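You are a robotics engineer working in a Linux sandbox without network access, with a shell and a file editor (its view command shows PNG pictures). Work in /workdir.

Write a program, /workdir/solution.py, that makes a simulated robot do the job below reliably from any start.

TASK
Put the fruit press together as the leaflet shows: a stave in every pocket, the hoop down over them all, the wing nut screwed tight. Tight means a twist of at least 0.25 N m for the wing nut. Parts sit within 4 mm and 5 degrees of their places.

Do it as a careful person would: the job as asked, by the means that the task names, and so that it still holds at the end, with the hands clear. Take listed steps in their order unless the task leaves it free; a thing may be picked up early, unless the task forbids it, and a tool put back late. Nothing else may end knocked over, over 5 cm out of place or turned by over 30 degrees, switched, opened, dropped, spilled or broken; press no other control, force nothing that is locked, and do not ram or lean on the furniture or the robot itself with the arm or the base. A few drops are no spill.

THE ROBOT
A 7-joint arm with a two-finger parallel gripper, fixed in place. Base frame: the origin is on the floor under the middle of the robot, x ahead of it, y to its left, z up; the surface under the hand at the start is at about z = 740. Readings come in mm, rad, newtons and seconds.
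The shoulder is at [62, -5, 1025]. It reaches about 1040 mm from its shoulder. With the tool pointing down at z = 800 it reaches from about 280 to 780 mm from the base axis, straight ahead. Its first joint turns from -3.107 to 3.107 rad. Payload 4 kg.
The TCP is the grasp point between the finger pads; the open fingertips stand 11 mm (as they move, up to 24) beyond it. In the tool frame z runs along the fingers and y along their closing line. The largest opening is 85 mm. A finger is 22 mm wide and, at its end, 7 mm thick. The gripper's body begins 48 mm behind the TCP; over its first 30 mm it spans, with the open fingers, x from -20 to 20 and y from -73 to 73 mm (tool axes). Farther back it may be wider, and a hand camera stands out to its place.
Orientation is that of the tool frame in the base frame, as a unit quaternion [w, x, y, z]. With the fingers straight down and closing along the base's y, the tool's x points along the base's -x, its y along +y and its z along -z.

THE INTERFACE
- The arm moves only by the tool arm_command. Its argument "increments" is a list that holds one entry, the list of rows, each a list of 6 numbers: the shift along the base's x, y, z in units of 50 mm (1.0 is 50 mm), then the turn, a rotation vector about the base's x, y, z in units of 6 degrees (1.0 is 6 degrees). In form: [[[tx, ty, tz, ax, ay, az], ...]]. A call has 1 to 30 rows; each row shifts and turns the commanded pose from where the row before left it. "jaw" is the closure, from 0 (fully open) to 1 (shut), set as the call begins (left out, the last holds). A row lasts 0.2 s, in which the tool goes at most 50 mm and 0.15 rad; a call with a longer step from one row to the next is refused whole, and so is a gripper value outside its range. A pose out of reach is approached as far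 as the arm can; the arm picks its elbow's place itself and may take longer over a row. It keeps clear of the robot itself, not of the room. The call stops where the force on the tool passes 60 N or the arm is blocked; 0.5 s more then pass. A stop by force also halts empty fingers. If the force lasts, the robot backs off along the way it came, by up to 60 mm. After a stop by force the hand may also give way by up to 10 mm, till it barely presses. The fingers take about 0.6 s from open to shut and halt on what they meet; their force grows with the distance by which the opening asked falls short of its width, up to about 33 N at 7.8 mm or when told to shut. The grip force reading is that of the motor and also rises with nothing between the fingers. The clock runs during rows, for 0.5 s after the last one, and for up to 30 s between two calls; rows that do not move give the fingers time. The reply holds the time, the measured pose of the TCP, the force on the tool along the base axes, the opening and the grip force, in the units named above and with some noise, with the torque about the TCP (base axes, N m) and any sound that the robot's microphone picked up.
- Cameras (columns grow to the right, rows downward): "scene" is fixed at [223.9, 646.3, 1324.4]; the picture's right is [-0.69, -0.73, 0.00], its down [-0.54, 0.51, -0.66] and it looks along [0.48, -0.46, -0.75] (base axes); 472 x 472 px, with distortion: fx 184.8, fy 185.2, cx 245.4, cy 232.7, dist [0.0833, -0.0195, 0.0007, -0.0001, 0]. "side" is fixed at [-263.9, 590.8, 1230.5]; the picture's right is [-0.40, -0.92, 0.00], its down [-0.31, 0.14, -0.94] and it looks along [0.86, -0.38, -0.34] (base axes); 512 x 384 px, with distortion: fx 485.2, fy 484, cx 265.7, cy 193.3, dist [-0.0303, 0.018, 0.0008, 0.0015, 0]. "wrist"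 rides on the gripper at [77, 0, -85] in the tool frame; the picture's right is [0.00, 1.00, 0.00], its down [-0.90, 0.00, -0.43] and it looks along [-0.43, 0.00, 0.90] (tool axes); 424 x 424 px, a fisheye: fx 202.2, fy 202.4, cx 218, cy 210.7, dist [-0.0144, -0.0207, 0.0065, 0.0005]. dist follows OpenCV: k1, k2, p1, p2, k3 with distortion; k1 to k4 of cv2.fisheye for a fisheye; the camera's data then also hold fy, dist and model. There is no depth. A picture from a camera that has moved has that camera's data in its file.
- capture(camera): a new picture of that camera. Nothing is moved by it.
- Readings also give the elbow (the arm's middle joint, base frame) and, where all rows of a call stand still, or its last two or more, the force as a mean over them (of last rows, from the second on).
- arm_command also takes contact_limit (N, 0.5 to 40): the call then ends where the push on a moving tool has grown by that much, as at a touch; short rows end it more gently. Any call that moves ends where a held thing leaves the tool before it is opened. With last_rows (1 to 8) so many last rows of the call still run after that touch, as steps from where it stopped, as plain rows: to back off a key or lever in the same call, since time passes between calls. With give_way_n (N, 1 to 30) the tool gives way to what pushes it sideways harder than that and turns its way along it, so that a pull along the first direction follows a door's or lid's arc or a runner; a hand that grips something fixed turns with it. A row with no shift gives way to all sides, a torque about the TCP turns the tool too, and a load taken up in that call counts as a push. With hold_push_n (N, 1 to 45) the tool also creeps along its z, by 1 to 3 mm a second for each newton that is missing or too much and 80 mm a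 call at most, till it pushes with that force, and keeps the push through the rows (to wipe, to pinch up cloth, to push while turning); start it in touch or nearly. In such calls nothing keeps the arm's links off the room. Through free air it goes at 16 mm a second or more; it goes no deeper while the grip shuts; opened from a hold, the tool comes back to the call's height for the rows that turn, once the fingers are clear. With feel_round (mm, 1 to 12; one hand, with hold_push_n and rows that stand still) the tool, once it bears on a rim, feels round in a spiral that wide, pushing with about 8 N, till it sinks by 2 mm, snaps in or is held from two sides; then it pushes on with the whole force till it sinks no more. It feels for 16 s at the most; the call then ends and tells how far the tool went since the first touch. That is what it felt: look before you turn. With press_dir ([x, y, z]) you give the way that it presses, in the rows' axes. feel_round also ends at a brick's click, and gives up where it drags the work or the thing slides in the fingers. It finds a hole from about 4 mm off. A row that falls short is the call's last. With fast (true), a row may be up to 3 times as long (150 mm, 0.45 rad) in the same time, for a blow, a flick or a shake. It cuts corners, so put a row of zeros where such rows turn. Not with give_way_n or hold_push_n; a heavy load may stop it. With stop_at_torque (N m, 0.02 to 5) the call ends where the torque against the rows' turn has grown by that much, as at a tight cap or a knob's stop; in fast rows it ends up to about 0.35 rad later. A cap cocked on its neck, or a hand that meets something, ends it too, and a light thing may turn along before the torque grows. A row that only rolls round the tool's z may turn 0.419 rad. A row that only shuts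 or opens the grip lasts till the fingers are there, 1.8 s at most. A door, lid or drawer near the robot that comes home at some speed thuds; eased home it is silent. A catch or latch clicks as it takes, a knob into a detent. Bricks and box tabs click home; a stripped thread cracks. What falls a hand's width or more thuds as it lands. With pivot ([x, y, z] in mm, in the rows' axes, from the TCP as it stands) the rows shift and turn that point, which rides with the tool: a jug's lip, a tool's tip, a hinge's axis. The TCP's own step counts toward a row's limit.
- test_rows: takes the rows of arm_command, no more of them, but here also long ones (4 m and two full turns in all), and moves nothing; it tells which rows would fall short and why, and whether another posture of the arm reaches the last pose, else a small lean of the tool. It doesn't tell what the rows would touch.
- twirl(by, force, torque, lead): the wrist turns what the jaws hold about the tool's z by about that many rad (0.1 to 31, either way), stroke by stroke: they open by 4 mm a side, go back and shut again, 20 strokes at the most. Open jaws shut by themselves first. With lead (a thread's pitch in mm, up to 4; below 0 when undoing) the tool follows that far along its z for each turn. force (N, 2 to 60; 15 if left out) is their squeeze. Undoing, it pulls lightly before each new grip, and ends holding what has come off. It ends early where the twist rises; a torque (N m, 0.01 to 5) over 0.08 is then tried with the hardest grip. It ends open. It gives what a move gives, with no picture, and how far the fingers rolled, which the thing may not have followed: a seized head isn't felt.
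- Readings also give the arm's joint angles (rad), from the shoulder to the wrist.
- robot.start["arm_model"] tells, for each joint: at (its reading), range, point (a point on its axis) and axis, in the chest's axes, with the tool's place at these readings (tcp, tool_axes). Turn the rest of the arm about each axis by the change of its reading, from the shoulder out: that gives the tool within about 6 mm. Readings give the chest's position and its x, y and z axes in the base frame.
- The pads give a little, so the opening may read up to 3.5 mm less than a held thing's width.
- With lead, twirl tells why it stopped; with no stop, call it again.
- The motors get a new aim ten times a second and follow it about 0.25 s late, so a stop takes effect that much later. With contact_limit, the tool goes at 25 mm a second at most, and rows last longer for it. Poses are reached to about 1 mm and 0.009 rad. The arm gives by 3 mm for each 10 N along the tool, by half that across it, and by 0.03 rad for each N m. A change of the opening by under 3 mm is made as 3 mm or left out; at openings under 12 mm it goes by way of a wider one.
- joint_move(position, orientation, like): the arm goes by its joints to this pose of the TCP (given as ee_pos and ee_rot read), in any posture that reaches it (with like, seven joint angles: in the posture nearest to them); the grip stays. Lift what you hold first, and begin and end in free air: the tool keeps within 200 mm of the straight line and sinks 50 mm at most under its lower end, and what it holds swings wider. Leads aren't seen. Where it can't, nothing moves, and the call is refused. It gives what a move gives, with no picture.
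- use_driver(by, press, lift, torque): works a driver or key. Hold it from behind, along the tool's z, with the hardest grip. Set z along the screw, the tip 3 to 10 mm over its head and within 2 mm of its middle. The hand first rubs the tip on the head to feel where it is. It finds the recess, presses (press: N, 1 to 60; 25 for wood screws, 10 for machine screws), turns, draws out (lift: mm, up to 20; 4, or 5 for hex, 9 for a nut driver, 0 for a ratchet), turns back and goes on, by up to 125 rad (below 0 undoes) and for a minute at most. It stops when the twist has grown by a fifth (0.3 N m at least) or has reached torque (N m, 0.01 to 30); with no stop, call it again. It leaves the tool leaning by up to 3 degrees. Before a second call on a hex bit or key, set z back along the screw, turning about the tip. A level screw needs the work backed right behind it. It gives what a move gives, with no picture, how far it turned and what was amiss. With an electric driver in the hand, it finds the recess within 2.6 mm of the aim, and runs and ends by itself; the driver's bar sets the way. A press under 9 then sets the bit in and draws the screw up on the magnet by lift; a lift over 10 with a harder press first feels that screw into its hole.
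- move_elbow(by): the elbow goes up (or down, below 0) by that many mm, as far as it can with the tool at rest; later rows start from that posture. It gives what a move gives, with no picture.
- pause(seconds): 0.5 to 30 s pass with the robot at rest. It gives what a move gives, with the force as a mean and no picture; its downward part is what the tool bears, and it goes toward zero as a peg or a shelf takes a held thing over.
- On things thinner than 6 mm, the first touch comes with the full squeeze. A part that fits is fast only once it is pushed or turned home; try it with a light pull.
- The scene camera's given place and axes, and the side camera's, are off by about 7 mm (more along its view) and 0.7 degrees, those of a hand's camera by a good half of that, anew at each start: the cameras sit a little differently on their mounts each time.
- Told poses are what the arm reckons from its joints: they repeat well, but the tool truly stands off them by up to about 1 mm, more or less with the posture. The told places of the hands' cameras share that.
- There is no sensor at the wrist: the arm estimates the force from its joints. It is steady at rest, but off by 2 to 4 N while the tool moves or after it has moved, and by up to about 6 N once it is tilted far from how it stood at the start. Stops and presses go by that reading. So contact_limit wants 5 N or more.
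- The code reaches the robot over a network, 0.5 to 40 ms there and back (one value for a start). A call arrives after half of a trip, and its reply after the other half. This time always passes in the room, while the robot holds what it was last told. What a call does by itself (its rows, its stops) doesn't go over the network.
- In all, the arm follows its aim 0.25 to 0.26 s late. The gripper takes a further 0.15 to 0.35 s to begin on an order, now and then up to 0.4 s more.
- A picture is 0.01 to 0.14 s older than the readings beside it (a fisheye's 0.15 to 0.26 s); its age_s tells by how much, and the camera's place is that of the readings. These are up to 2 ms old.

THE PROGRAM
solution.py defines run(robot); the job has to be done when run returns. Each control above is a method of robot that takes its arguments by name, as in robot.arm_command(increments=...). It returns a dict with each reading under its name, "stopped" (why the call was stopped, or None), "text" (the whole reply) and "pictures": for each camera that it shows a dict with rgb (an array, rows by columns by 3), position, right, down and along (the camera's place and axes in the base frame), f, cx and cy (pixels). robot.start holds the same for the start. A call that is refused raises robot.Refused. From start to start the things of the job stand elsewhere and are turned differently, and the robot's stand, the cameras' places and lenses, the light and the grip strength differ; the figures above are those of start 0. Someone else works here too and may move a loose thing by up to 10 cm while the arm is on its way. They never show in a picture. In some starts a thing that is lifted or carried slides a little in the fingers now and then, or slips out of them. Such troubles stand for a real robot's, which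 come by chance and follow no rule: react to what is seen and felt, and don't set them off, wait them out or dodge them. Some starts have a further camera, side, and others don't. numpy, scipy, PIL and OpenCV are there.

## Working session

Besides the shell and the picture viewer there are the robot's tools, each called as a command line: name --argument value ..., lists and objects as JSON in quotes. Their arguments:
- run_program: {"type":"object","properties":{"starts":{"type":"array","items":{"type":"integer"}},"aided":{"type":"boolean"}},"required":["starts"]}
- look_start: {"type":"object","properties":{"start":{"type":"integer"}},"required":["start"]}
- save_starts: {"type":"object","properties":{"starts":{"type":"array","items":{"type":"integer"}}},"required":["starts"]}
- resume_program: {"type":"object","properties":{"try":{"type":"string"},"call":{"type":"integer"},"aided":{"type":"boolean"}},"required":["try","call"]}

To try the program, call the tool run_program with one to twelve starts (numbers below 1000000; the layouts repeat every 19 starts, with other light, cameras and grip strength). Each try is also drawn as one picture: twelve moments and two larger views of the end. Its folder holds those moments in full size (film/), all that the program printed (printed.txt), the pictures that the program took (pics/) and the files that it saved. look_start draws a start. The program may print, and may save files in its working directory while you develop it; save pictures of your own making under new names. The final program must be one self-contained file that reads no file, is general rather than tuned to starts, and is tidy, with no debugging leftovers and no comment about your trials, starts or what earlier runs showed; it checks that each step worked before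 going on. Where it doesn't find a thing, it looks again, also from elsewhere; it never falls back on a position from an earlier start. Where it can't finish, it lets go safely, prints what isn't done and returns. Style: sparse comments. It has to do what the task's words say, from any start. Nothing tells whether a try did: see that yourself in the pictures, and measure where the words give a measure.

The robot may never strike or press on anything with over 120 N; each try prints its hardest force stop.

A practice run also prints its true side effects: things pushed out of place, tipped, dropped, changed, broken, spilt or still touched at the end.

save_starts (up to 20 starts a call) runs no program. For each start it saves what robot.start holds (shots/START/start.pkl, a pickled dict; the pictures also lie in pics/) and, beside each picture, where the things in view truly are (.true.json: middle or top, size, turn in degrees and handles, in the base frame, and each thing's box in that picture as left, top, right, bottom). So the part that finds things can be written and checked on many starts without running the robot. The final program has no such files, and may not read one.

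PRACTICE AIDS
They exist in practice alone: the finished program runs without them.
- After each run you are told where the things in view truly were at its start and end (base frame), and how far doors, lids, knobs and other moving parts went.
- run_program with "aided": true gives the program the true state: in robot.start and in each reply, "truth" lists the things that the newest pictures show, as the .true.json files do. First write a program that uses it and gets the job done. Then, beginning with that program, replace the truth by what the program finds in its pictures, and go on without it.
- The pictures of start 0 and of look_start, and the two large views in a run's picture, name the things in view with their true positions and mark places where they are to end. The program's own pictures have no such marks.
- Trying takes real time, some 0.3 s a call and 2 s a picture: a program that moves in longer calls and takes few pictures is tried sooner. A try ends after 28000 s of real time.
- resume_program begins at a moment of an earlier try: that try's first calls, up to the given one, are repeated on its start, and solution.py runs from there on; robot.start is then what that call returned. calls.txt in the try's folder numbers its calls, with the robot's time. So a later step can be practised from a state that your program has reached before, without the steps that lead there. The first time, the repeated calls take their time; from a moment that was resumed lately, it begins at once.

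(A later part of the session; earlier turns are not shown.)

```bash
cd /workdir && ls && wc -l src/*.py && cat build.sh && cat n.sh r.sh && cat src/a_basics.py src/b_solids.py src/c_arm.py
```

```text
__pycache__
bak
build.sh
cache
dev
n.sh
p.sh
par.sh
pics
r.sh
runs
shots
solution.py
src
start0
v
  114 src/a_basics.py
  181 src/b_solids.py
  142 src/c_arm.py
  158 src/d_view.py
  119 src/e_base.py
  268 src/f_parts.py
  203 src/g_cell.py
  559 src/h_job.py
 1744 total
#!/bin/bash
# usage: build.sh [extra dev files]
cd /workdir; cat src/[a-z]_*.py "$@" > solution.py; (cat src/[a-z]_*.py; echo "def say(*a): pass") > dev/sol.py; python3 -m py_compile solution.py
#!/bin/bash
d=$(ls -d /workdir/runs/${1:-*}* | tail -1); grep -v 'stopped in row [0-9]*: the force on the tool changed' $d/notes.txt | cut -c1-${2:-200}
#!/bin/bash
# recovery-relevant notes of a run, from the first trouble on
./n.sh $1 ${2:-230} | grep -v -e ' cand ' -e 'colours' -e ' colour ' -e seated -e 'sits stave' -e socket -e 'stave in slot .* seen' -e 'lifted' -e 'stroke' -e ' nip ' -e 'in hand' | sed -n '/DROPPED\|TROUBLE/,$p' | sed 's/array//g; s/\.,/,/g; s/  */ /g'
"""Assembles the fruit press: strainer, press plate, staves, hoop, spacer, washer, wing nut."""
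import contextlib
import functools
import itertools
from dataclasses import dataclass

import cv2
import numpy as np
from numpy import cos, pi, radians, sin
from numpy.linalg import norm
from scipy.ndimage import binary_dilation, gaussian_filter, gaussian_filter1d, map_coordinates, maximum_filter, spline_filter
from scipy.optimize import least_squares
from scipy.spatial.transform import Rotation

# Lengths in mm, angles in rad, all in the base frame unless named otherwise.
UP = np.array([0., 0., 1.])
ALL_ROUND = np.arange(0, 2 * pi, pi / 15)
TABLE = 740.
PLATFORM = TABLE + 52
ROD_TOP = TABLE + 186
POCKET_R, POCKET_HALF = 57.9, (5.75, 14.25)


class Trouble(Exception):
    """A step did not work out, and may be tried again."""


class Impasse(Exception):
    """The job cannot go on."""


def turn(vector):
    return Rotation.from_rotvec(vector).as_matrix()


def turn_vector(matrix):
    return Rotation.from_matrix(matrix).as_rotvec()


def rot_z(angle):
    return np.array([[cos(angle), -sin(angle), 0], [sin(angle), cos(angle), 0], [0, 0, 1.]])


def rot_y(angle):
    return np.array([[cos(angle), 0, sin(angle)], [0, 1., 0], [-sin(angle), 0, cos(angle)]])


def unit(vector):
    return vector / (norm(vector, axis=-1, keepdims=True) + 1e-12)


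def level(angle):
    return np.stack([cos(angle), sin(angle), 0 * np.asarray(angle, float)], -1)


def bearing(vector):
    return np.arctan2(vector[1], vector[0])


def wrap(angle, period=2 * pi):
    return (angle + period / 2) % period - period / 2


def at_height(point, z):
    return np.array([point[0], point[1], z], float)


@dataclass
class Pose:
    p: np.ndarray
    R: np.ndarray

    def __call__(self, points):
        return np.asarray(points, float) @ self.R.T + self.p

    def __mul__(self, other):
        return Pose(self(other.p), self.R @ other.R)

    def inverse(self):
        return Pose(-self.R.T @ self.p, self.R.T)

    def shifted(self, by):
        return Pose(self.p + by, self.R)

    def turned(self, vector, about):
        R = turn(vector)
        return Pose(about + R @ (self.p - about), R @ self.R)

    def nudged(self, step):
        """Moved in its own axes; the turn is scaled so that 1 is 1 mm at 100 mm."""
        return self * Pose(np.asarray(step[:3], float), turn(np.asarray(step[3:6]) / 100))

    @property
    def yaw(self):
        return bearing(self.R[:, 0])

    @property
    def tilt(self):
        return np.arccos(np.clip(self.R[2, 2], -1, 1))


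def upright(point, yaw=0.):
    return Pose(np.array(point, float), rot_z(yaw))


def spun(pose, yaw):
    return pose * upright([0, 0, 0], yaw)


def hand_axes(heading, lean=0.):
    """Fingers down, camera looking along the heading; a positive lean lowers the camera."""
    return rot_z(heading) @ rot_y(pi - lean)


def slab_distance(over):
    return norm(np.maximum(over, 0), axis=-1) + np.minimum(over.max(-1), 0)


def spread(low, high, gap):
    return np.linspace(low, high, int(np.ceil((high - low) / gap)) + 1)


def lattice(axes, halves, step):
    """Shifts along the given axes, in even steps to either side."""
    steps = [np.arange(-(half // step), half // step + 1) * step for half in halves]
    return np.array(list(itertools.product(*steps))) @ np.array(axes)


def circle(radius, z, gap=4.):
    """Points and tangents."""
    out = level(np.linspace(0, 2 * pi, int(12 + 2 * pi * radius / gap), endpoint=False))
    return radius * out + z * UP, np.cross(UP, out)


@dataclass
class Tube:
    radius: float
    bottom: float
    top: float
    bore: float = 0.

    def distance(self, points):
        r, z = np.hypot(points[..., 0], points[..., 1]), points[..., 2]
        radial = np.maximum(r - self.radius, self.bore - r) if self.bore else r - self.radius
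        return slab_distance(np.stack([radial, np.maximum(self.bottom - z, z - self.top)], -1))

    def blocks(self, points, eye, grow):
        ray = eye - points + 1e-9
        ends = ([self.bottom - grow, self.top + grow] - points[:, 2:]) / ray[:, 2:]
        first, last = np.clip(np.sort(ends, 1), 0, 1).T
        nearest = np.clip(-(points * ray)[:, :2].sum(1) / (ray[:, :2] ** 2).sum(1), first, last)
        r = norm(points[:, :2] + np.array([nearest, first, last])[..., None] * ray[:, :2], axis=-1)
        return (first < last) & (r[0] < self.radius + grow) & (r.max(0) > self.bore - grow)

    def edges(self, eye):
        lines = [circle(self.radius, z) for z in (self.bottom, self.top)]
        if self.bore:
            lines.append(circle(self.bore, self.top if eye[2] > (self.bottom + self.top) / 2 else self.bottom))
        away = np.hypot(eye[0], eye[1])
        if away > 1.5 * self.radius:
            heights = np.arange(self.bottom + 3, self.top - 2.5, 3)[:, None] * UP
            for side in (-1, 1):
                out = level(bearing(eye) + side * np.arccos(self.radius / away))
                lines.append((self.radius * out + heights, UP + 0 * heights))
        return lines

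    def skin(self, gap):
        return np.concatenate([circle(self.radius, z, gap)[0] for z in spread(self.bottom, self.top, gap)]
                              + [circle(r, z, gap)[0] for r in spread(self.bore, self.radius, gap)[:-1]
                                 for z in (self.bottom, self.top)])


@dataclass
class Box:
    centre: tuple
    size: tuple
    yaw: float = 0.

    def distance(self, points):
        return slab_distance(abs((points - self.centre) @ rot_z(self.yaw)) - np.array(self.size) / 2)

    def blocks(self, points, eye, grow):
        R, half = rot_z(self.yaw), np.array(self.size) / 2 + grow
        ends = (np.array([-half, half])[:, None] - (points - self.centre) @ R) / ((eye - points) @ R + 1e-9)
        return np.maximum(ends.min(0).max(1), 0) < np.minimum(ends.max(0).min(1), 1)

    def edges(self, eye):
        lines, R = [], rot_z(self.yaw)
        for axis, a, b in itertools.product(range(3), (-.5, .5), (-.5, .5)):
            count = int(np.clip(self.size[axis] / 2.5, 3, 24))
            local = np.roll(np.c_[(np.arange(count) + 1) / (count + 1) - .5, [[a, b]] * count], axis, 1)
            lines.append((local * self.size @ R.T + self.centre, np.tile(R[:, axis], (count, 1))))
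        return lines

    def skin(self, gap):
        local = np.array(list(itertools.product(*(spread(-side / 2, side / 2, gap) for side in self.size))))
        return local[(abs(local) > np.array(self.size) / 2 - .01).any(1)] @ rot_z(self.yaw).T + self.centre


@dataclass(eq=False)
class Body:
    """Solids in their own frame, at a pose."""
    solids: list
    pose: Pose
    rising = False

    def at(self, pose):
        return type(self)(self.solids, pose)

    def distance(self, points):
        local = self.pose.inverse()(points)
        return np.min([solid.distance(local) for solid in self.solids], 0)

    def hides(self, points, eye, grow=-.15):
        low, high = self.bounds
        ray, middle = eye - points, self.middle - points
        nearest = np.clip((middle * ray).sum(-1) / (ray * ray).sum(-1), 0, 1)
        hidden = norm(middle - nearest[:, None] * ray, axis=-1) < norm(high - low) / 2 + 4
        if hidden.any():
            back = self.pose.inverse()
            near, eye = back(points[hidden]), back(eye)
            hidden[hidden] = np.any([solid.blocks(near, eye, grow) for solid in self.solids], 0)
        return hidden

    def edges(self, eye):
        """Points and tangents, in the body's frame, of the edges that show from an eye."""
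        lines = [line for solid in self.solids for line in solid.edges(self.pose.inverse()(eye))]
        points, tangents = (np.concatenate(column) for column in zip(*lines))
        shown = ~self.hides(self.pose(points), eye)
        return points[shown], tangents[shown]

    def skin(self, gap=6.):
        return self.pose(np.concatenate([solid.skin(gap) for solid in self.solids]))

    def filling(self):
        points = self.middle + lattice(np.eye(3), np.ptp(self.bounds, axis=0) / 2, 2.5)
        return points[self.distance(points) < 0]

    def bounds(self):
        points = self.skin(30)
        return points.min(0), points.max(0)

    @property
    def middle(self):
        return np.mean(self.bounds, 0)

    @property
    def shiny(self):
        return self.solids in (SHAPES["strainer"], SHAPES["hoop"])


def fingertip(width):
    """How far the fingertips stand beyond the TCP."""
    return np.sqrt(57.1 ** 2 - (width / 2 - 5.3) ** 2) - 32.5


def gripper_solids(width):
    """Palm, links and fingers in the tool frame."""
    gap, tip, knee = width / 2, fingertip(width), 64 + 9 * width / 85
    solids = [Box((0, 0, -66), (40, 76, 38))]
    for side in (-1, 1):
        solids += [Box((0, side * (gap + 3.5), tip - 19), (22, 7, 38)),
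                   Box((0, side * (gap + 10), tip - 24), (17, 7, 34)),
                   Box((0, side * (gap + 16), tip - 45), (30, 32, 18)),
                   Box((0, side * (gap + 12 + knee) / 2, tip - 76), (30, knee - gap - 12, 44))]
    return solids


WRIST = [Tube(39, -215, -82), Tube(48, -340, -215), Box((-44, 0, -99), (24, 28, 46)),
         Box((83, 0, -96), (34, 28, 36)), Box((55, 0, -110), (36, 12, 24)), Box((58, 0, -146), (48, 98, 32))]
SHEET = [Box((-148.5, 0, 0), (297, 420, .5))]
SHAPES = {
    "strainer": [Tube(50, 0, 3, 12), Tube(12, 3, 16, 7)],
    "press plate": [Tube(50, 0, 15, 24), Tube(24, 15, 34, 7)],
    "stave": [Box((0, 0, 52.5), (10, 27, 105))],
    "hoop": [Tube(70, 0, 17, 52)],
    "spacer": [Tube(21, 0, 56, 7.5)],
    "washer": [Tube(15.8, 0, 10, 7.5)],
    "wing nut": [Tube(15, 0, 26, 6.3), *(Box((x, 0, 17.5), (26.5, 11, 15)) for x in (-28, 28))],
    "holder": [Box((0, 0, 15), (100, 230, 30))],
    "leaflet": [Box((-155, 0, -10), (322, 444, 36))],
    "base": [Tube(95.5, -29, -6, 91), Tube(92, -29, -22), Tube(80, -52, -29), Tube(68, -22, 0),
             Box((107, 0, -18.5), (28, 31, 19)), Tube(6, 0, ROD_TOP - PLATFORM)],
}


@functools.lru_cache
def hand_skin(width):
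    """Points on the hand in the tool frame, and the room that each of them wants."""
    points = np.concatenate([solid.skin(6) for solid in gripper_solids(width)] + [solid.skin(12) for solid in WRIST])
    return points, np.interp(-points[:, 2], (0, 40, 90, 300), (0, 1, 4, 12))


class Arm:
    """Motion, with a simple shoulder-elbow-wrist model for choosing postures."""

    def __init__(self, robot):
        self.robot = robot
        model = robot.start["arm_model"]
        joints = np.array(model["point"])
        self.limits = np.array(model["range"])
        self.shoulder = np.array(robot.start["chest position"]) + [*joints[0][:2], joints[1][2]]
        self.upper = norm(joints[3] - joints[1])
        self.fore = norm(joints[5] - joints[3])
        self.hand = norm(model["tcp"] - joints[5])
        self.note(robot.start)
        self.aim = self.pose

    def note(self, reply):
        w, x, y, z = reply["ee_rot"]
        self.reply = reply
        self.pose = Pose(np.array(reply["ee_pos"], float), Rotation.from_quat([x, y, z, w]).as_matrix())
        self.joints = np.array(reply["joint angles"])
        self.width = reply["gripper_width"]
        self.force = np.array(reply["ft_force"], float)
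        self.twist = reply["moment"][2]
        self.stopped = reply["stopped"]

    def forward(self, q):
        R = rot_z(q[0]) @ rot_y(q[1])
        elbow = self.shoulder + self.upper * R[:, 2]
        R = R @ rot_z(-q[2]) @ rot_y(q[3])
        wrist = elbow + self.fore * R[:, 2]
        R = R @ rot_z(-q[4]) @ rot_y(q[5]) @ rot_z(pi - q[6])
        return Pose(wrist + self.hand * R[:, 2], R)

    def stretch(self, pose):
        """How far the wrist is from the end of its reach."""
        return self.upper + self.fore - norm(pose.p - self.hand * pose.R[:, 2] - self.shoulder)

    def posture(self, pose, swivel, flip):
        line = pose.p - self.hand * pose.R[:, 2] - self.shoulder
        span = norm(line)
        along = (self.upper ** 2 - self.fore ** 2 + span ** 2) / (2 * span)
        if abs(along) >= self.upper:
            return None
        line = line / span
        out = turn(swivel * line) @ unit(UP - line[2] * line)
        upper = along * line + np.sqrt(self.upper ** 2 - along ** 2) * out
        ahead = np.sign(upper[:2] @ line[:2])
        q = [bearing(ahead * upper), ahead * np.arccos(upper[2] / self.upper)]
        R = rot_z(q[0]) @ rot_y(q[1])
        fore = R.T @ unit(span * line - upper)
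        q += [-bearing(fore), np.arccos(fore[2])]
        W = (R @ rot_z(-q[2]) @ rot_y(q[3])).T @ pose.R
        q += [-bearing(flip * W[:, 2]), flip * np.arccos(np.clip(W[2, 2], -1, 1)),
              wrap(pi - np.arctan2(flip * W[2, 1], -flip * W[2, 0]))]
        return np.array(q)

    def like(self, pose):
        """The posture at a pose that is nearest to the present one."""
        qs = [self.posture(pose, swivel, np.sign(self.joints[5]) or 1) for swivel in np.linspace(-.9, .9, 13)]
        return min((q for q in qs if q is not None), key=lambda q: norm((q - self.joints)[[0, 2]]), default=None)

    def best_posture(self, poses):
        """(cost, joints at the first pose) for a posture that can pass through all the poses."""
        best = (np.inf, None)
        for swivel, flip in itertools.product((0, .3, -.3, .6, -.6), (1, -1)):
            floor = 1.5 * abs(swivel) + (flip < 0)
            if floor >= best[0]:
                continue
            qs = [self.posture(pose, swivel, flip) for pose in poses]
            if any(q is None for q in qs):
                continue
            qs = np.array(qs)
            room = np.minimum(qs - self.limits[:, 0], self.limits[:, 1] - qs).min(0)
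            bend = abs(qs[:, 5]).min()
            if room.min() < .07 or bend < .2 or abs(np.diff(qs, axis=0)).max(initial=0) > 1.5:
                continue
            tight = np.maximum(0, np.array([.3, .3, .3, .4, .6, .2, .6]) - room).sum()
            cost = floor + 4 * tight + 3 * max(0, .5 - bend) + abs(qs).max(0) @ [0, 0, .5, 0, .2, 0, 0]
            if cost < best[0]:
                best = (cost, qs[0])
        return best

    def within_reach(self, pose, about=None, spare=12.):
        """The pose, tipped toward the robot about a point by as little as the reach asks."""
        about = pose.p if about is None else about
        axis = unit(np.cross(about - self.shoulder, UP))
        for angle in np.arange(0, 1.3, .01):
            tipped = pose.turned(angle * axis, about)
            if self.stretch(tipped) >= spare and self.posture(tipped, 0, 1)[5] < self.limits[5, 1] - .12:
                return tipped
        return pose

    def command(self, rows, **options):
        """Runs rows of (shift, turn vector); False if the arm stopped early."""
        for first in range(0, len(rows), 30):
            part = np.array(rows[first:first + 30], float)
            scaled = part / np.repeat([50, radians(6)], 3)
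            self.note(self.robot.arm_command(increments=[scaled.tolist()], **options))
            passed = [self.aim]
            for row in np.repeat(part / 8, 8, axis=0):
                passed.append(Pose(passed[-1].p + row[:3], turn(row[3:]) @ passed[-1].R))
            self.aim = min(passed, key=self.lag) if self.stopped else passed[-1]
            astray = self.lag(self.aim) > 16
            if astray or "now the measured one" in (self.stopped or ""):
                self.aim = self.pose
            if self.stopped or astray:
                return False
        return True

    def lag(self, pose):
        return norm(pose.p - self.pose.p) + 60 * norm(turn_vector(pose.R @ self.pose.R.T))

    def follow(self, poses, step=30., spin=.1, rest=2, **options):
        rows, last = [], self.aim
        for pose in poses:
            shift, twist = pose.p - last.p, turn_vector(pose.R @ last.R.T)
            count = int(max(1, np.ceil(norm(shift) / step), np.ceil(norm(twist) / spin)))
            rows += [np.r_[shift, twist] / count] * count
            last = pose
        return self.command(rows + [np.zeros(6)] * rest, **options)

    def go(self, pose, **options):
        return self.follow([pose], **options)

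    def jaws(self, width):
        self.command([np.zeros(6)] * 2, jaw=float(np.clip(1 - width / 85, 0, 1)))

    def swing(self, pose, joints):
        """To a pose by the joints; False if the robot finds no way."""
        x, y, z, w = Rotation.from_matrix(pose.R).as_quat().tolist()
        try:
            self.note(self.robot.joint_move(position=pose.p.tolist(), orientation=[w, x, y, z],
                                            like=joints.tolist()))
        except self.robot.Refused:
            return False
        if self.stopped or self.lag(pose) > 16:
            self.aim = self.pose
            raise Trouble(f"the arm stopped: {self.stopped or 'it fell short'}")
        self.aim = pose
        return True
```

```bash
cd /workdir && cat src/h_job.py
```

```text
@dataclass
class Grip:
    """A way to hold a part: the opening, the spots that the fingertips reach down to, the leans in degrees.

    These are given in `axes` of the part. The fingers come `slack` wider, and let go `drop` over the seat."""
    width: float
    spots: list
    leans: tuple
    inset: float = 2.
    heading: float = 0.
    slack: float = 12.
    drop: float = 0.
    axes: tuple = (0, 0, 0)

    def tools(self, lean):
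        """Tool poses in the part's frame."""
        frame = Pose(np.zeros(3), turn(radians(self.axes)))
        return [frame * pinch(np.array(spot, float), self.heading, radians(lean), self.width, self.inset)
                for spot in self.spots]


@dataclass
class Seat:
    """Where a part's foot is to end, and how far above that it enters; `name` is what it is called there."""
    name: str
    pose: Pose
    depth: float


ANY_LEAN = (0, -15, -30, 20, -42, 35, 45)
GRIPS = {
    "strainer": [Grip(24, [(0, 0, 4.5)], (39, 44))],
    "press plate": [Grip(47.6, [(0, 0, 17)], (33, 39, 45))],
    "stave": [Grip(10, [(0, 0, 89)], (0, -12, -22, 12, -33, 45, -45), 9, pi / 2),
              Grip(27, [(0, 0, 93)], (-18, -28, 18), 4, slack=6, drop=12),
              Grip(27, [(0, 0, 79.5)], (-45, 45), 12, slack=8, drop=12)],
    "hoop": [Grip(18.2, [(0, 60.6, 2.5), (0, -60.6, 2.5)], (-20, -30, -40, -50, 0, 25, -60), 4)],
    "spacer": [Grip(41.6, [(0, 0, 30)], ANY_LEAN, 5)],
    "washer": [Grip(31.4, [(0, 0, 1.5)], ANY_LEAN)],
    "wing nut": [Grip(30, [(0, 0, 4)], ANY_LEAN, 5), Grip(12, [(-31, 0, 13), (31, 0, 13)], ANY_LEAN, 6)],
}
# Grips that only serve to bring a part out of a tight spot or an awkward attitude.
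ON_FACE, ON_EDGE, ON_HEAD = (0, 90, 0), 120 / np.sqrt(3) * np.array([-1, 1, 1]), (0, 180, 0)
SPARE_GRIPS = {
    "strainer": [Grip(24, [(x, 0, 4.5) for x in (0, -4, 4)], ANY_LEAN, slack=8)],
    "press plate": [Grip(47.6, [(x, 0, 18) for x in (0, -5, 5)], ANY_LEAN, 4, slack=8)],
    "stave": [Grip(27, [(x, 0, -3.5) for x in (-52, -30, -10)], (0, -25, 25), slack=8, axes=ON_FACE),
              Grip(10, [(x, 0, -2) for x in (-52, -30, -10)], (0, -25, 25), slack=8, axes=ON_EDGE)],
    "spacer": [Grip(41.6, [(x, 0, 40) for x in (0, -5, 5)], ANY_LEAN, 5, slack=8),
               Grip(41.6, [(x, 0, -7) for x in (-28, -40)], (0, -20, 20), slack=8, axes=ON_FACE)],
    "washer": [Grip(31.4, [(x, 0, 2.5) for x in (0, -5, 5)], ANY_LEAN, slack=8)],
    "wing nut": [Grip(30, [(0, 0, -21)], (45, -45, -58, 0, -22, 22), 5, axes=ON_HEAD),
                 Grip(12, [(x, 0, -22) for x in (-31, 31)], (0, -25, 25), 6, axes=ON_HEAD),
                 Grip(30, [(4.5, 0, -5)], (0,), slack=8, axes=ON_EDGE)],
}
# The attitudes in which a part may be left on the table, the best first: it stays so, or tips onto its foot or head.
ATTITUDES = {
    "stave": [(0, 90, 0), (0, -90, 0), (90, 0, 0), (-90, 0, 0)],
    "spacer": [(0, tilt, 0) for tilt in (0, 28, -28)],
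    "wing nut": [(0, tilt, 0) for tilt in (0, 55, -55, 68, -68, 180)] + [(140, 0, 0), (-140, 0, 0)],
}
HOPS = [r * level(a) for r, n in ((0, 1), (2.2, 6), (4.4, 10)) for a in np.arange(n) * 2 * pi / n]
THREAD, PITCH = 10., 1.5


def likenesses(name, pose):
    """The poses in which a part looks and serves the same."""
    poses, lengths = [pose], {"stave": 105, "hoop": 17, "spacer": 56, "washer": 10}
    if pose.tilt > .6 and kind(name) in lengths:
        poses.append(pose * Pose(lengths[kind(name)] * UP, rot_y(pi)))
    yaws = (0, pi) if kind(name) in ("stave", "wing nut") else ALL_ROUND
    return [spun(pose, yaw) for pose in poses for yaw in yaws]


class Hand(Cell):
    """Takes parts and sets them down. `subject` names the part in work, `hover` is the way back out."""
    grip = tool = subject = hover = None

    def plan_setting(self, name, seat, grip, tool):
        """The best way down to a seat: (cost, tool poses).

        A stave may lean as far as its pocket lets it. On the table a long part is laid so that the hand can lean along it."""
        foot, socket = seat.pose.p, kind(name) == "stave" and seat.depth > 0
        across = unit(np.cross(foot - self.arm.shoulder, UP))
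        middle = foot if seat.depth else Body(SHAPES[kind(name)], seat.pose).middle
        options = []
        for yaw, tilt in itertools.product(*(((0, pi), (0, .045)) if socket else (ALL_ROUND, (0,)))):
            pose = seat.pose.turned(yaw * UP, middle).turned(tilt * across, foot)
            penalty, heights = 20 * tilt, (seat.depth + 14 + grip.drop * (not socket), grip.drop)
            if not seat.depth and pose.tilt > 1.5:
                length = bearing(pose.R[:, 0 if name == "wing nut" else 2])
                penalty = min(4, *(self.arm.best_posture([pinch(middle, length + back, -.95, 30)])[0] for back in (0, pi)))
            options.append((penalty, [(pose * tool).shifted(z * UP) for z in heights]))
        room, wish = (-4, 0) if seat.depth else (1, 9)
        return self.choose(options, grip.width + 6, [name], room, wish)

    def way_out(self, name):
        """The shifts that free a part: a stave along itself, else upward, but first out from under the tray."""
        body, base = self.things[name], self.things["base"]
        axis = body.pose.R[:, 2] * np.sign(body.pose.R[2, 2])
        if kind(name) == "stave" and axis[2] > .95:
            return [2 * axis, 2 * axis, 50 * axis]
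        skin, outward = body.skin(5), bearing(body.middle - base.pose.p)
        for room, far, side in itertools.product((12, 3), range(0, 70, 5), (0, .5, -.5, 1, -1, 1.4, -1.4)):
            shift = far * level(outward + side)
            free = skin[:, 2].min() > TABLE + 4 or min(base.distance(skin + shift + z * UP).min()
                                                       for z in range(2, 60, 8)) >= room
            if free and all(other.distance(skin + share * shift).min() > min(3, other.distance(skin).min() - .5)
                            for other in self.others(name, "base") for share in (.5, 1)):
                break
        else:
            shift = 10 * level(outward)
        return [2 * UP, 2 * UP + shift, 50 * UP + shift]

    def plan_taking(self, name, grips, seat):
        """(grip, tool in the part's frame, tool poses from the hover to the lift) for the best grip, or None."""
        pose, way, best = self.things[name].pose, [0 * UP, *self.way_out(name)], (np.inf, None)
        standing = abs(pose.R[2, 2]) > .99
        choices = [(grip, lean) for grip in grips for lean in grip.leans]
        for rank, (grip, lean) in enumerate(choices):
            for tool in grip.tools(lean) if .3 * rank < best[0] else []:
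                options = []
                for end in (same * tool for same in likenesses(name, pose)):
                    askew, penalty = abs(end.R[2, 1]), .3 * rank + 3 * abs(end.R[2, 1])
                    if standing and askew < .15 and end.R[2, 2] < -.4:
                        options.append((penalty, [end.shifted(by) for by in (50 * UP, *way)]))
                    if askew < .6 and (-.95 if standing else -2) < end.R[2, 2] < -.4:
                        options.append((penalty + .5, [end.shifted(by) for by in (-55 * end.R[:, 2], *way)]))
                cost, poses = self.choose(options, grip.width + grip.slack, skip=[name])
                if cost < best[0]:
                    cost += self.plan_setting(name, seat, grip, tool)[0]
                if cost < best[0]:
                    best = (cost, (grip, tool, poses))
        return best[1]

    def take(self, name, grip, tool, poses):
        arm, body = self.arm, self.things[name]
        self.subject, self.grip, self.tool = name, grip, tool
        trusted, self.just_found = self.just_found, False
        arm.jaws(grip.width + grip.slack)
        self.travel(poses)
        seen, share = snap(name, body, [self.look()], self.others(name), 3 if name in SLOTS else 4.5)
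        say(name, 'seen', seen.pose.p - body.pose.p, round(share, 2), 'grip', grip.width, np.degrees(np.arccos(-tool.R[2, 2])).round(), self.truly(name, seen))
        if share < SURE - .05 and not trusted:
            raise Trouble(f"the {kind(name)} is not where it was")
        seen = seen if share > .4 else body
        self.hover, end, *out = [seen.pose * body.pose.inverse() * pose for pose in poses]
        self.move([self.hover], rest=0)
        if not arm.go(end, step=5, rest=2, contact_limit=9):
            raise Trouble("the fingers met something")
        off = arm.pose.inverse() * end
        arm.jaws(0)
        if abs(arm.width - grip.width) > 3:
            arm.jaws(grip.width + grip.slack)
            raise Trouble(f"the {kind(name)} is not in the fingers")
        # The pads centre the part between them; the hand's other errors stay in the grip.
        off = Pose(off.p * [1, 0, 1], turn(turn_vector(off.R) * [0, 1, 0]))
        self.load, self.hover = self.things.pop(name).at(off * tool.inverse()), out[-1]
        if not (arm.follow(out[:2], step=8, rest=0) and arm.follow(out[2:], rest=0)):
            if arm.pose.p[2] < end.p[2] + 25:
                self.let_go()
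            raise Trouble(f"the {kind(name)} did not come up")
        self.hover = None
        self.spy('lifted')

    def check_load(self):
        """Measures whether the load has slid in the fingers; its distance from the camera shows least well."""
        tool, view, known = self.arm.pose, self.look(), self.others("base")
        held = self.load.at(tool * self.load.pose)
        sight, shifts = unit(held.middle - view.pose.p), lattice(tool.R.T[[0, 2]], (10, 10), 1)
        score = scan(held, [view], shifts, known) - .002 * norm(shifts, axis=1) - .008 * abs(shifts @ sight)
        guess = held.at(held.pose.shifted(shifts[score.argmax()]))
        fits = [fit(guess, [view], (2, .5, 2, 0, tilt, 0), (2.5, 1.5), known, tool) for tilt in (0, 3)]
        seen, share = fits[int(fits[1][1] > fits[0][1] + .1)]
        off = seen.pose.p - held.pose.p
        doubt = np.clip(off @ sight, -1, 3.5) * sight
        say(self.subject, 'in hand', tool.R.T @ (off - doubt), round(float(np.degrees(seen.pose.tilt)), 1), round(share, 2), self.truly(self.subject, held), self.arm.width)
        if share > SURE and (norm(off - doubt) > 1.8 or seen.pose.tilt > .05):
            self.load = seen.at(tool.inverse() * seen.pose.shifted(-doubt))

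    def foot(self):
        return self.arm.pose(self.load.pose.p)

    def lower(self, seat, height, step, limit):
        """Down until the foot is at a height over the seat, or meets something; returns the height reached."""
        way = seat.pose.p[2] + height - self.foot()[2]
        if way < -1:
            self.arm.go(self.arm.aim.shifted(way * UP), step=step, rest=0, contact_limit=limit)
        if self.arm.width < self.grip.width - 3 or "left the tool" in (self.arm.stopped or ""):
            raise Trouble(f"the {kind(seat.name)} slipped out")
        return self.foot()[2] - seat.pose.p[2]

    def enter(self, seat):
        """Carries the load over a seat and feels for the way in."""
        arm, stave = self.arm, kind(seat.name) == "stave"
        poses = self.plan_setting(seat.name, seat, self.grip, self.tool)[1]
        if poses is None:
            raise Trouble(f"no way to set the {kind(seat.name)} down")
        self.travel(poses)
        self.hover, over = poses[0], poses[0] * self.tool.inverse()
        if not seat.depth:
            return
        if not stave:
            self.check_load()
        self.move([over * self.load.pose.inverse()])
        aim = arm.aim.shifted(at_height(over.p - self.foot(), 0))
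        edgewise = unit(at_height(aim.R[:, 0] + aim.R[:, 2] * aim.R[2, 0], 0))
        slides = [far * edgewise for far in (2.8, -2.8, 5.6, -5.6, 8.4, -8.4)] if stave else []
        height = aim.p[2]
        for hop in HOPS[:1] + slides + HOPS[1:]:
            self.hover = aim.shifted(hop)
            self.move([Pose(at_height(point, height), aim.R) for point in (arm.aim.p, self.hover.p)], rest=1)
            if self.lower(seat, seat.depth - 7, 1.2, 6) < seat.depth - 5:
                return
            say(seat.name, 'hop', hop, 'at', self.foot() - seat.pose.p, arm.force)
            height = max(arm.aim.p[2] + 4, aim.p[2] - 11)
        raise Trouble(f"the {kind(seat.name)} does not go in")

    def settle(self, seat):
        """Down to the seat; a part that has slid in the fingers gets there early."""
        drop = self.grip.drop
        for _ in range(3):
            self.lower(seat, 9 + drop, 5, 10)
            left = self.lower(seat, drop or -8, 1.5, 7) - drop
            say(seat.name, 'seated', self.foot() - seat.pose.p, self.arm.force)
            if left < 8:
                return
        if left > 20:
            raise Trouble(f"the {kind(seat.name)} does not go home")

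    def centre_hoop(self, seat):
        """The staves sway, so the hoop is brought to the middle by sight."""
        seen, share = snap("hoop", self.load.at(seat.pose), [self.look()], self.others("base"), 6)
        off = seat.pose.p - seen.pose.p
        say('hoop centre', off, round(share, 2), self.truly('hoop', seen))
        if share > SURE and norm(off) > 1.5:
            self.move([self.arm.aim.shifted(1.5 * UP), self.arm.aim.shifted(1.5 * UP + off)], step=1, rest=0)
            self.lower(seat, -8, 1.5, 7)
            self.hover = self.hover.shifted(off)

    def let_go(self):
        self.load = None
        self.arm.jaws(self.arm.width + min(8, self.grip.slack))
        self.withdraw()

    def withdraw(self):
        """Out of the work by the way that led in."""
        aim, hover, self.hover = self.arm.aim, self.hover, None
        if hover:
            back = Pose(hover.p, aim.R) if hover.p[2] > aim.p[2] else aim
            self.move([back, self.raised(back, back.p[2] + 30)], step=20)

    def put(self, seat):
        self.enter(seat)
        self.settle(seat)
        if seat.name == "hoop" and seat.depth:
            self.centre_hoop(seat)
        self.subject = seat.name
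        self.things[seat.name] = self.load.at(upright(seat.pose.p, (self.arm.pose * self.load.pose).yaw))
        self.let_go()

    def spare_seats(self, name):
        """Places for a part to wait in, the best first: empty slots for a stave, then free spots of the table."""
        base, part = self.things["base"].pose, kind(name)
        spots = np.array([base([r * cos(a), r * sin(a), TABLE - PLATFORM]) for r in (190, 240, 290, 340)
                          for a in radians(np.arange(-110, 111, 10)) if r * cos(a) < 185])
        room = np.min([body.distance(spots + 25 * UP) for body in self.others(name)], 0)
        room -= np.ptp(Body(SHAPES[part], base).bounds, axis=0).max() / 2
        worth = np.minimum(room, 90) - .2 * abs(norm(spots - self.arm.shoulder, axis=1) - 570)
        spots = [spots[k] for k in np.argsort(-worth)[:3] if room[k] > 15]
        slots = [Seat(slot, self.things["holder"].pose * pose, 22) for slot, pose in SLOTS.items()
                 if part == "stave" and slot not in self.things]
        slots.sort(key=lambda seat: -min(body.distance(seat.pose.p + 70 * UP) for body in self.others(name)))
        label = f"stave set aside {next(self.count)}" if part == "stave" else part
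        return slots[:3] + [Seat(label, resting(part, turn(radians(attitude)), spot).pose, 0)
                            for attitude in ATTITUDES.get(part, [(0, 0, 0)]) for spot in spots]

    def shift_aside(self, name):
        """Moves a part that cannot be mounted from where it is; False if there is no way."""
        for seat in self.spare_seats(name):
            plan = self.plan_taking(name, GRIPS[kind(name)] + SPARE_GRIPS.get(kind(name), []), seat)
            if plan:
                say(name, 'aside to', seat.name, seat.pose.p, round(float(np.degrees(seat.pose.tilt))))
                self.take(name, *plan)
                self.put(seat)
                return True
        return False

    def plan_pushing(self, name):
        """Tool poses in which the shut fingers come down behind a part and push it into the open, or None."""
        body, base, fingers = self.things[name], self.things["base"].pose, hand_skin(0)[0]
        skin, options = body.skin(4), []

        def room(shift):
            return min(other.distance(skin + shift).min() for other in self.others(name))

        def worth(shift):
            x, y, _ = base.inverse()(body.middle + shift)
            return (min(room(shift), 45) + .5 * min(np.hypot(x, y), 190) - max(0, x - 180) - max(0, abs(y) - 330)
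                    - .15 * abs(norm(body.middle + shift - self.arm.shoulder) - 600))

        for way, far in itertools.product(level(ALL_ROUND), (70, 35)):
            goal, gain = body.middle + far * way, worth(far * way) - worth(0)
            if gain < -3 or min(room(share * far * way) for share in (.15, .4, .7, 1)) < min(room(0), 3) - .5:
                continue
            tail = (skin[abs((skin - goal) @ np.cross(UP, way)) < 12] @ way).min() - goal @ way
            for heading, lean in itertools.product(ALL_ROUND[::2], (0, -.35, -.7)):
                start = pinch(at_height(goal + (tail - 17) * way, TABLE + 3), heading, lean, 0, 0)
                if body.distance(start(fingers)).min() > 2 and self.clearance([start], 0, 1) >= 1:
                    down = [start.shifted(70 * UP), start]
                    options.append((abs(lean) + abs(cos(heading - bearing(way))) - .1 * gain,
                                    down + [pose.shifted((far + 10) * way) for pose in down[::-1]]))
        return self.choose(options, 0, [name])[1]

    def push_out(self, name):
        """Frees a part that lies where the fingers cannot get round it; False if there is no way."""
        poses = self.things[name].bounds[0][2] < TABLE + 4 and self.plan_pushing(name)
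        if poses:
            say(name, 'push', poses[1].p, poses[2].p)
            self.arm.jaws(0)
            self.travel(poses)
            self.subject, self.hover = name, poses[0]
            if self.arm.go(poses[1], step=5, contact_limit=9):
                self.arm.go(poses[2], step=5, contact_limit=12)
                self.hover = self.arm.aim.shifted(70 * UP)
        return bool(poses)

    def free_hand(self):
        """After a setback: out of the work, and whatever is still held is set down."""
        if self.load:
            self.arm.jaws(0)
            if abs(self.arm.width - self.grip.width) > 3:
                self.load = None
                self.arm.jaws(self.grip.width + self.grip.slack)
        self.withdraw()
        if self.load:
            for seat in self.spare_seats(self.subject):
                if self.plan_setting(seat.name, seat, self.grip, self.tool)[1]:
                    return self.put(seat)
            self.abandon()

    def abandon(self):
        """Lowers the load where it is until it rests, and lets go."""
        self.hover = self.arm.aim
        self.arm.go(Pose(at_height(self.hover.p, TABLE), self.hover.R), step=5, contact_limit=8)
        self.let_go()


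class Job(Hand):
    """The leaflet's steps, each tried until the camera shows it done."""

    def __init__(self, robot):
        super().__init__(robot)
        self.seats, self.to_do = {}, ["strainer", "press plate", "staves", "hoop", "spacer", "washer", "wing nut"]

    def plan(self):
        base = self.things["base"].pose
        pockets = [Seat(name, base * pose, 22) for name, pose in POCKETS.items()]
        pockets.sort(key=lambda seat: -norm(seat.pose.p - self.arm.shoulder))
        heights = {"strainer": 0, "press plate": 16, "spacer": 50, "washer": 106, "wing nut": 116 + THREAD}
        on_rod = [Seat(name, base.shifted(z * UP), ROD_TOP - PLATFORM - z) for name, z in heights.items()]
        steps = [*on_rod[:2], *pockets, Seat("hoop", base.shifted(69 * UP), 14), *on_rod[2:]]
        self.seats = {seat.name: seat for seat in steps}
        self.to_do = [*self.seats, "tightening"]

    def persist(self, label, step, *arguments):
        """Repeats a step until it reports success; a part that it leaves in doubt has to be found afresh."""
        for _ in range(12):
            try:
                self.free_hand()
                if self.subject:
                    self.forget(self.subject)
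                    self.last_seen[kind(self.subject)], self.subject = self.arm.pose.p, None
                if step(*arguments):
                    self.subject = None
                    return
            except Trouble as trouble:
                print(f"{label}: {trouble}")
                say('TROUBLE', label, trouble); self.spy('trouble')
        raise Impasse(f"too many setbacks at the {label}")

    def offset(self, seat, views):
        """How far a part is from its seat by the pictures; endless if it does not show there."""
        body, known = Body(SHAPES[kind(seat.name)], seat.pose), self.others(seat.name)
        if seat.name == "wing nut":
            body = body.at(max((spun(seat.pose, yaw) for yaw in HALF_ROUND),
                               key=lambda pose: scan(body.at(pose), views, np.zeros((1, 3)), known)[0]))
        stave = kind(seat.name) == "stave"
        seen, share = fit(body, views, (.3, .3, 1, 1, 1, 0) if stave else (1, 1, 1, .5, .5, 0), blockers=known)
        say('   sits', seat.name, len(views), seen.pose.p - seat.pose.p, np.degrees(seen.pose.tilt).round(1), round(share, 2), self.truly(seat.name, seen))
        slant = 25 * max(0, seen.pose.tilt - .04 * stave)
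        needed = SURE + .07 if seat.name == "washer" else SURE  # rod and spacer mimic some of the washer's edges
        return norm(seen.pose.p - seat.pose.p) + slant if share > needed else np.inf

    def sits(self, seat, glance=True):
        """Whether a part is in its seat: by a glance, else by a closer look."""
        if glance and self.offset(seat, [self.look()]) < 2.5:
            return True
        spot = seat.pose.p + 50 * UP * (kind(seat.name) == "stave")
        return self.offset(seat, self.look_round(spot, 230)) < 3.3

    def loose_staves(self):
        """Strays first, then the far ones; those that were set aside wait till the holder is empty."""
        return sorted(set(self.staves()) - set(POCKETS), key=lambda name: (
            "aside" in name, name in SLOTS, -norm(self.things[name].pose.p - self.arm.shoulder)))

    def sources(self, part):
        """The names of the loose parts of a kind; what is not known is looked for."""
        if part != "stave":
            if part not in self.things:
                self.find(part)
            return [part]
        if not self.loose_staves():
            self.forget("stave")
        if "holder" not in self.things:
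            self.find("holder")
            while len(self.staves()) < 10 and self.find("stave", anywhere=not self.loose_staves()):
                pass
        return self.loose_staves()

    def has_dropped_in(self, seat):
        """Whether a part that was lost near its seat has ended in it."""
        part = kind(seat.name)
        lost = part in self.last_seen and ("holder" if part == "stave" else part) not in self.things
        if lost and norm((self.last_seen[part] - seat.pose.p)[:2]) < 120 and self.sits(seat, glance=False):
            self.things[seat.name] = Body(SHAPES[part], seat.pose)
            del self.last_seen[part]
            return True
        return False

    def install(self, seat):
        if self.has_dropped_in(seat):
            return True
        for name in self.sources(kind(seat.name)):
            plan = self.plan_taking(name, GRIPS[kind(name)], seat)
            if plan:
                self.take(name, *plan)
                self.put(seat)
                if not self.sits(seat):
                    raise Trouble(f"the {kind(name)} is not in its place")
                return True
            if self.shift_aside(name) or self.push_out(name):
                return False
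        raise Impasse(f"no way to take the {kind(seat.name)}")

    def keep_in_reach(self, name):
        """Moves a part aside if the staves and the hoop would put it out of reach."""
        self.sources(name)
        now, earlier = self.things, itertools.takewhile(lambda seat: seat.name != name, self.seats.values())
        self.things = {key: body for key, body in now.items() if key not in SLOTS}
        self.things.update({seat.name: Body(SHAPES[kind(seat.name)], seat.pose) for seat in earlier})
        plan = self.plan_taking(name, GRIPS[name], self.seats[name])
        self.things = now
        return bool(plan) or not self.shift_aside(name)

    def sight_nut(self):
        """Enters the nut on the rod as the pictures show it; returns its height over the washer."""
        home = self.seats["wing nut"].pose.shifted(-THREAD * UP)
        views, known = self.look_round(home.p, 230), self.others("wing nut")
        nut, poses = self.things["wing nut"], [spun(home, yaw) for yaw in HALF_ROUND]
        heights = np.arange(13.)[:, None] * UP
        which, where = peak(np.array([scan(nut.at(pose), views, heights, known) for pose in poses]))
        nut, share = fit(nut.at(poses[which].shifted(heights[where])), views, (.5, .5, 1, 0, 0, 6), (2.5, 1.5), known)
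        say('nut sighted', nut.pose.p - home.p, round(share, 2), self.truly('wing nut', nut))
        if share < SURE - .07:
            raise Trouble("the wing nut does not show on the rod")
        self.things["wing nut"] = nut
        return nut.pose.p[2] - home.p[2]

    def twist(self, angle, step):
        """Turns the nut with a light push; True if it began to bind."""
        arm, rod = self.arm, self.things["base"].pose.p
        poses = [arm.aim.turned(-part * UP, rod) for part in spread(0, angle, step)[1:]]
        return not arm.follow(poses, spin=.14, rest=0, hold_push_n=4, stop_at_torque=.5)

    def nip(self, idle):
        """Turns on in small steps, the fingers against the wings; True once the twist is ample."""
        for _ in range(45):
            self.arm.command([np.r_[0, 0, 0, 0, 0, -.009]] + [np.zeros(6)] * 3)
            say('   nip', np.degrees(self.arm.pose.yaw).round(1), self.arm.twist, idle, self.arm.width)
            if self.arm.twist - idle > .75:
                return True
        return False

    def screw(self, left):
        """Half turns until the nut is tight; between them the hand goes back over the wings."""
        arm, home = self.arm, self.seats["wing nut"].pose.p - THREAD * UP
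        end = bearing(home - arm.shoulder) + pi / 2

        def tool(heading, height):
            return pinch(home + (height + 5) * UP, heading, 0, 30)

        def alike(heading):
            return end + .3 + (heading - end - .3) % pi

        heading = alike(self.things["wing nut"].pose.yaw - .4)
        arm.jaws(44)
        self.travel([tool(heading, left + 30), *(tool(angle, 0) for angle in np.linspace(heading, end - .4, 5))])
        for _ in range(24):
            self.hover = arm.aim
            if not arm.go(tool(heading, left), step=8, rest=1, contact_limit=9):
                raise Trouble("the fingers met the wings")
            idle = arm.twist
            arm.jaws(0)
            if abs(arm.width - 30) > 2.5:
                raise Trouble("the wing nut is not in the fingers")
            if self.twist(heading - end, .13 if left > 2.5 else .04) and self.nip(idle):
                return
            now = heading - (heading + .1 - bearing(-arm.aim.R[:, 0])) % (2 * pi) + .1
            heading, left = alike(now), max(left - PITCH * (heading - now) / (2 * pi), 0)
            say('   stroke', round(left, 1), arm.pose.p, arm.reply["joint angles"][6], idle, arm.twist, arm.width)
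            arm.jaws(44)
            self.move([tool(angle, left + 30) for angle in np.linspace(now, heading, 4)], spin=.14)
            arm.aim = Pose(at_height(arm.aim.p, arm.pose.p[2]), arm.aim.R)
        raise Trouble("the wing nut does not bind")

    def tighten(self):
        """Screws the nut down; the twist that it bore is what the hand loses as it opens."""
        arm = self.arm
        try:
            self.screw(self.sight_nut())
            twist = arm.twist
        finally:
            arm.jaws(44)
        twist -= arm.twist
        say('twist', twist, arm.twist)
        self.withdraw()
        return twist > .5 and self.sight_nut() < 2.5

    def assemble(self):
        self.survey()
        self.plan()
        for name, seat in self.seats.items():
            self.persist(name, self.install, seat)
            self.to_do.remove(name)
            for later in ("hoop", "spacer", "washer", "wing nut") if name == "press plate" else ():
                self.persist(later, self.keep_in_reach, later)
        self.persist("wing nut", self.tighten)
        self.to_do.clear()

    def retire(self):
        """Sets down what is held and takes the hand up, clear of everything."""
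        for step in (self.free_hand, self.abandon):
            with contextlib.suppress(Trouble):
                if self.load or self.hover:
                    step()
        self.arm.go(self.raised(self.arm.aim, ROD_TOP + 150))


def run(robot):
    job = Job(robot)
    try:
        job.assemble()
        print("The press is put together and the wing nut is tight.")
        say('DONE')
    except (Impasse, Trouble, robot.Refused) as reason:
        print(f"Stopped: {reason}. Not done: {', '.join(job.to_do)}.")
        say('FAILED', reason)
    job.retire()
```

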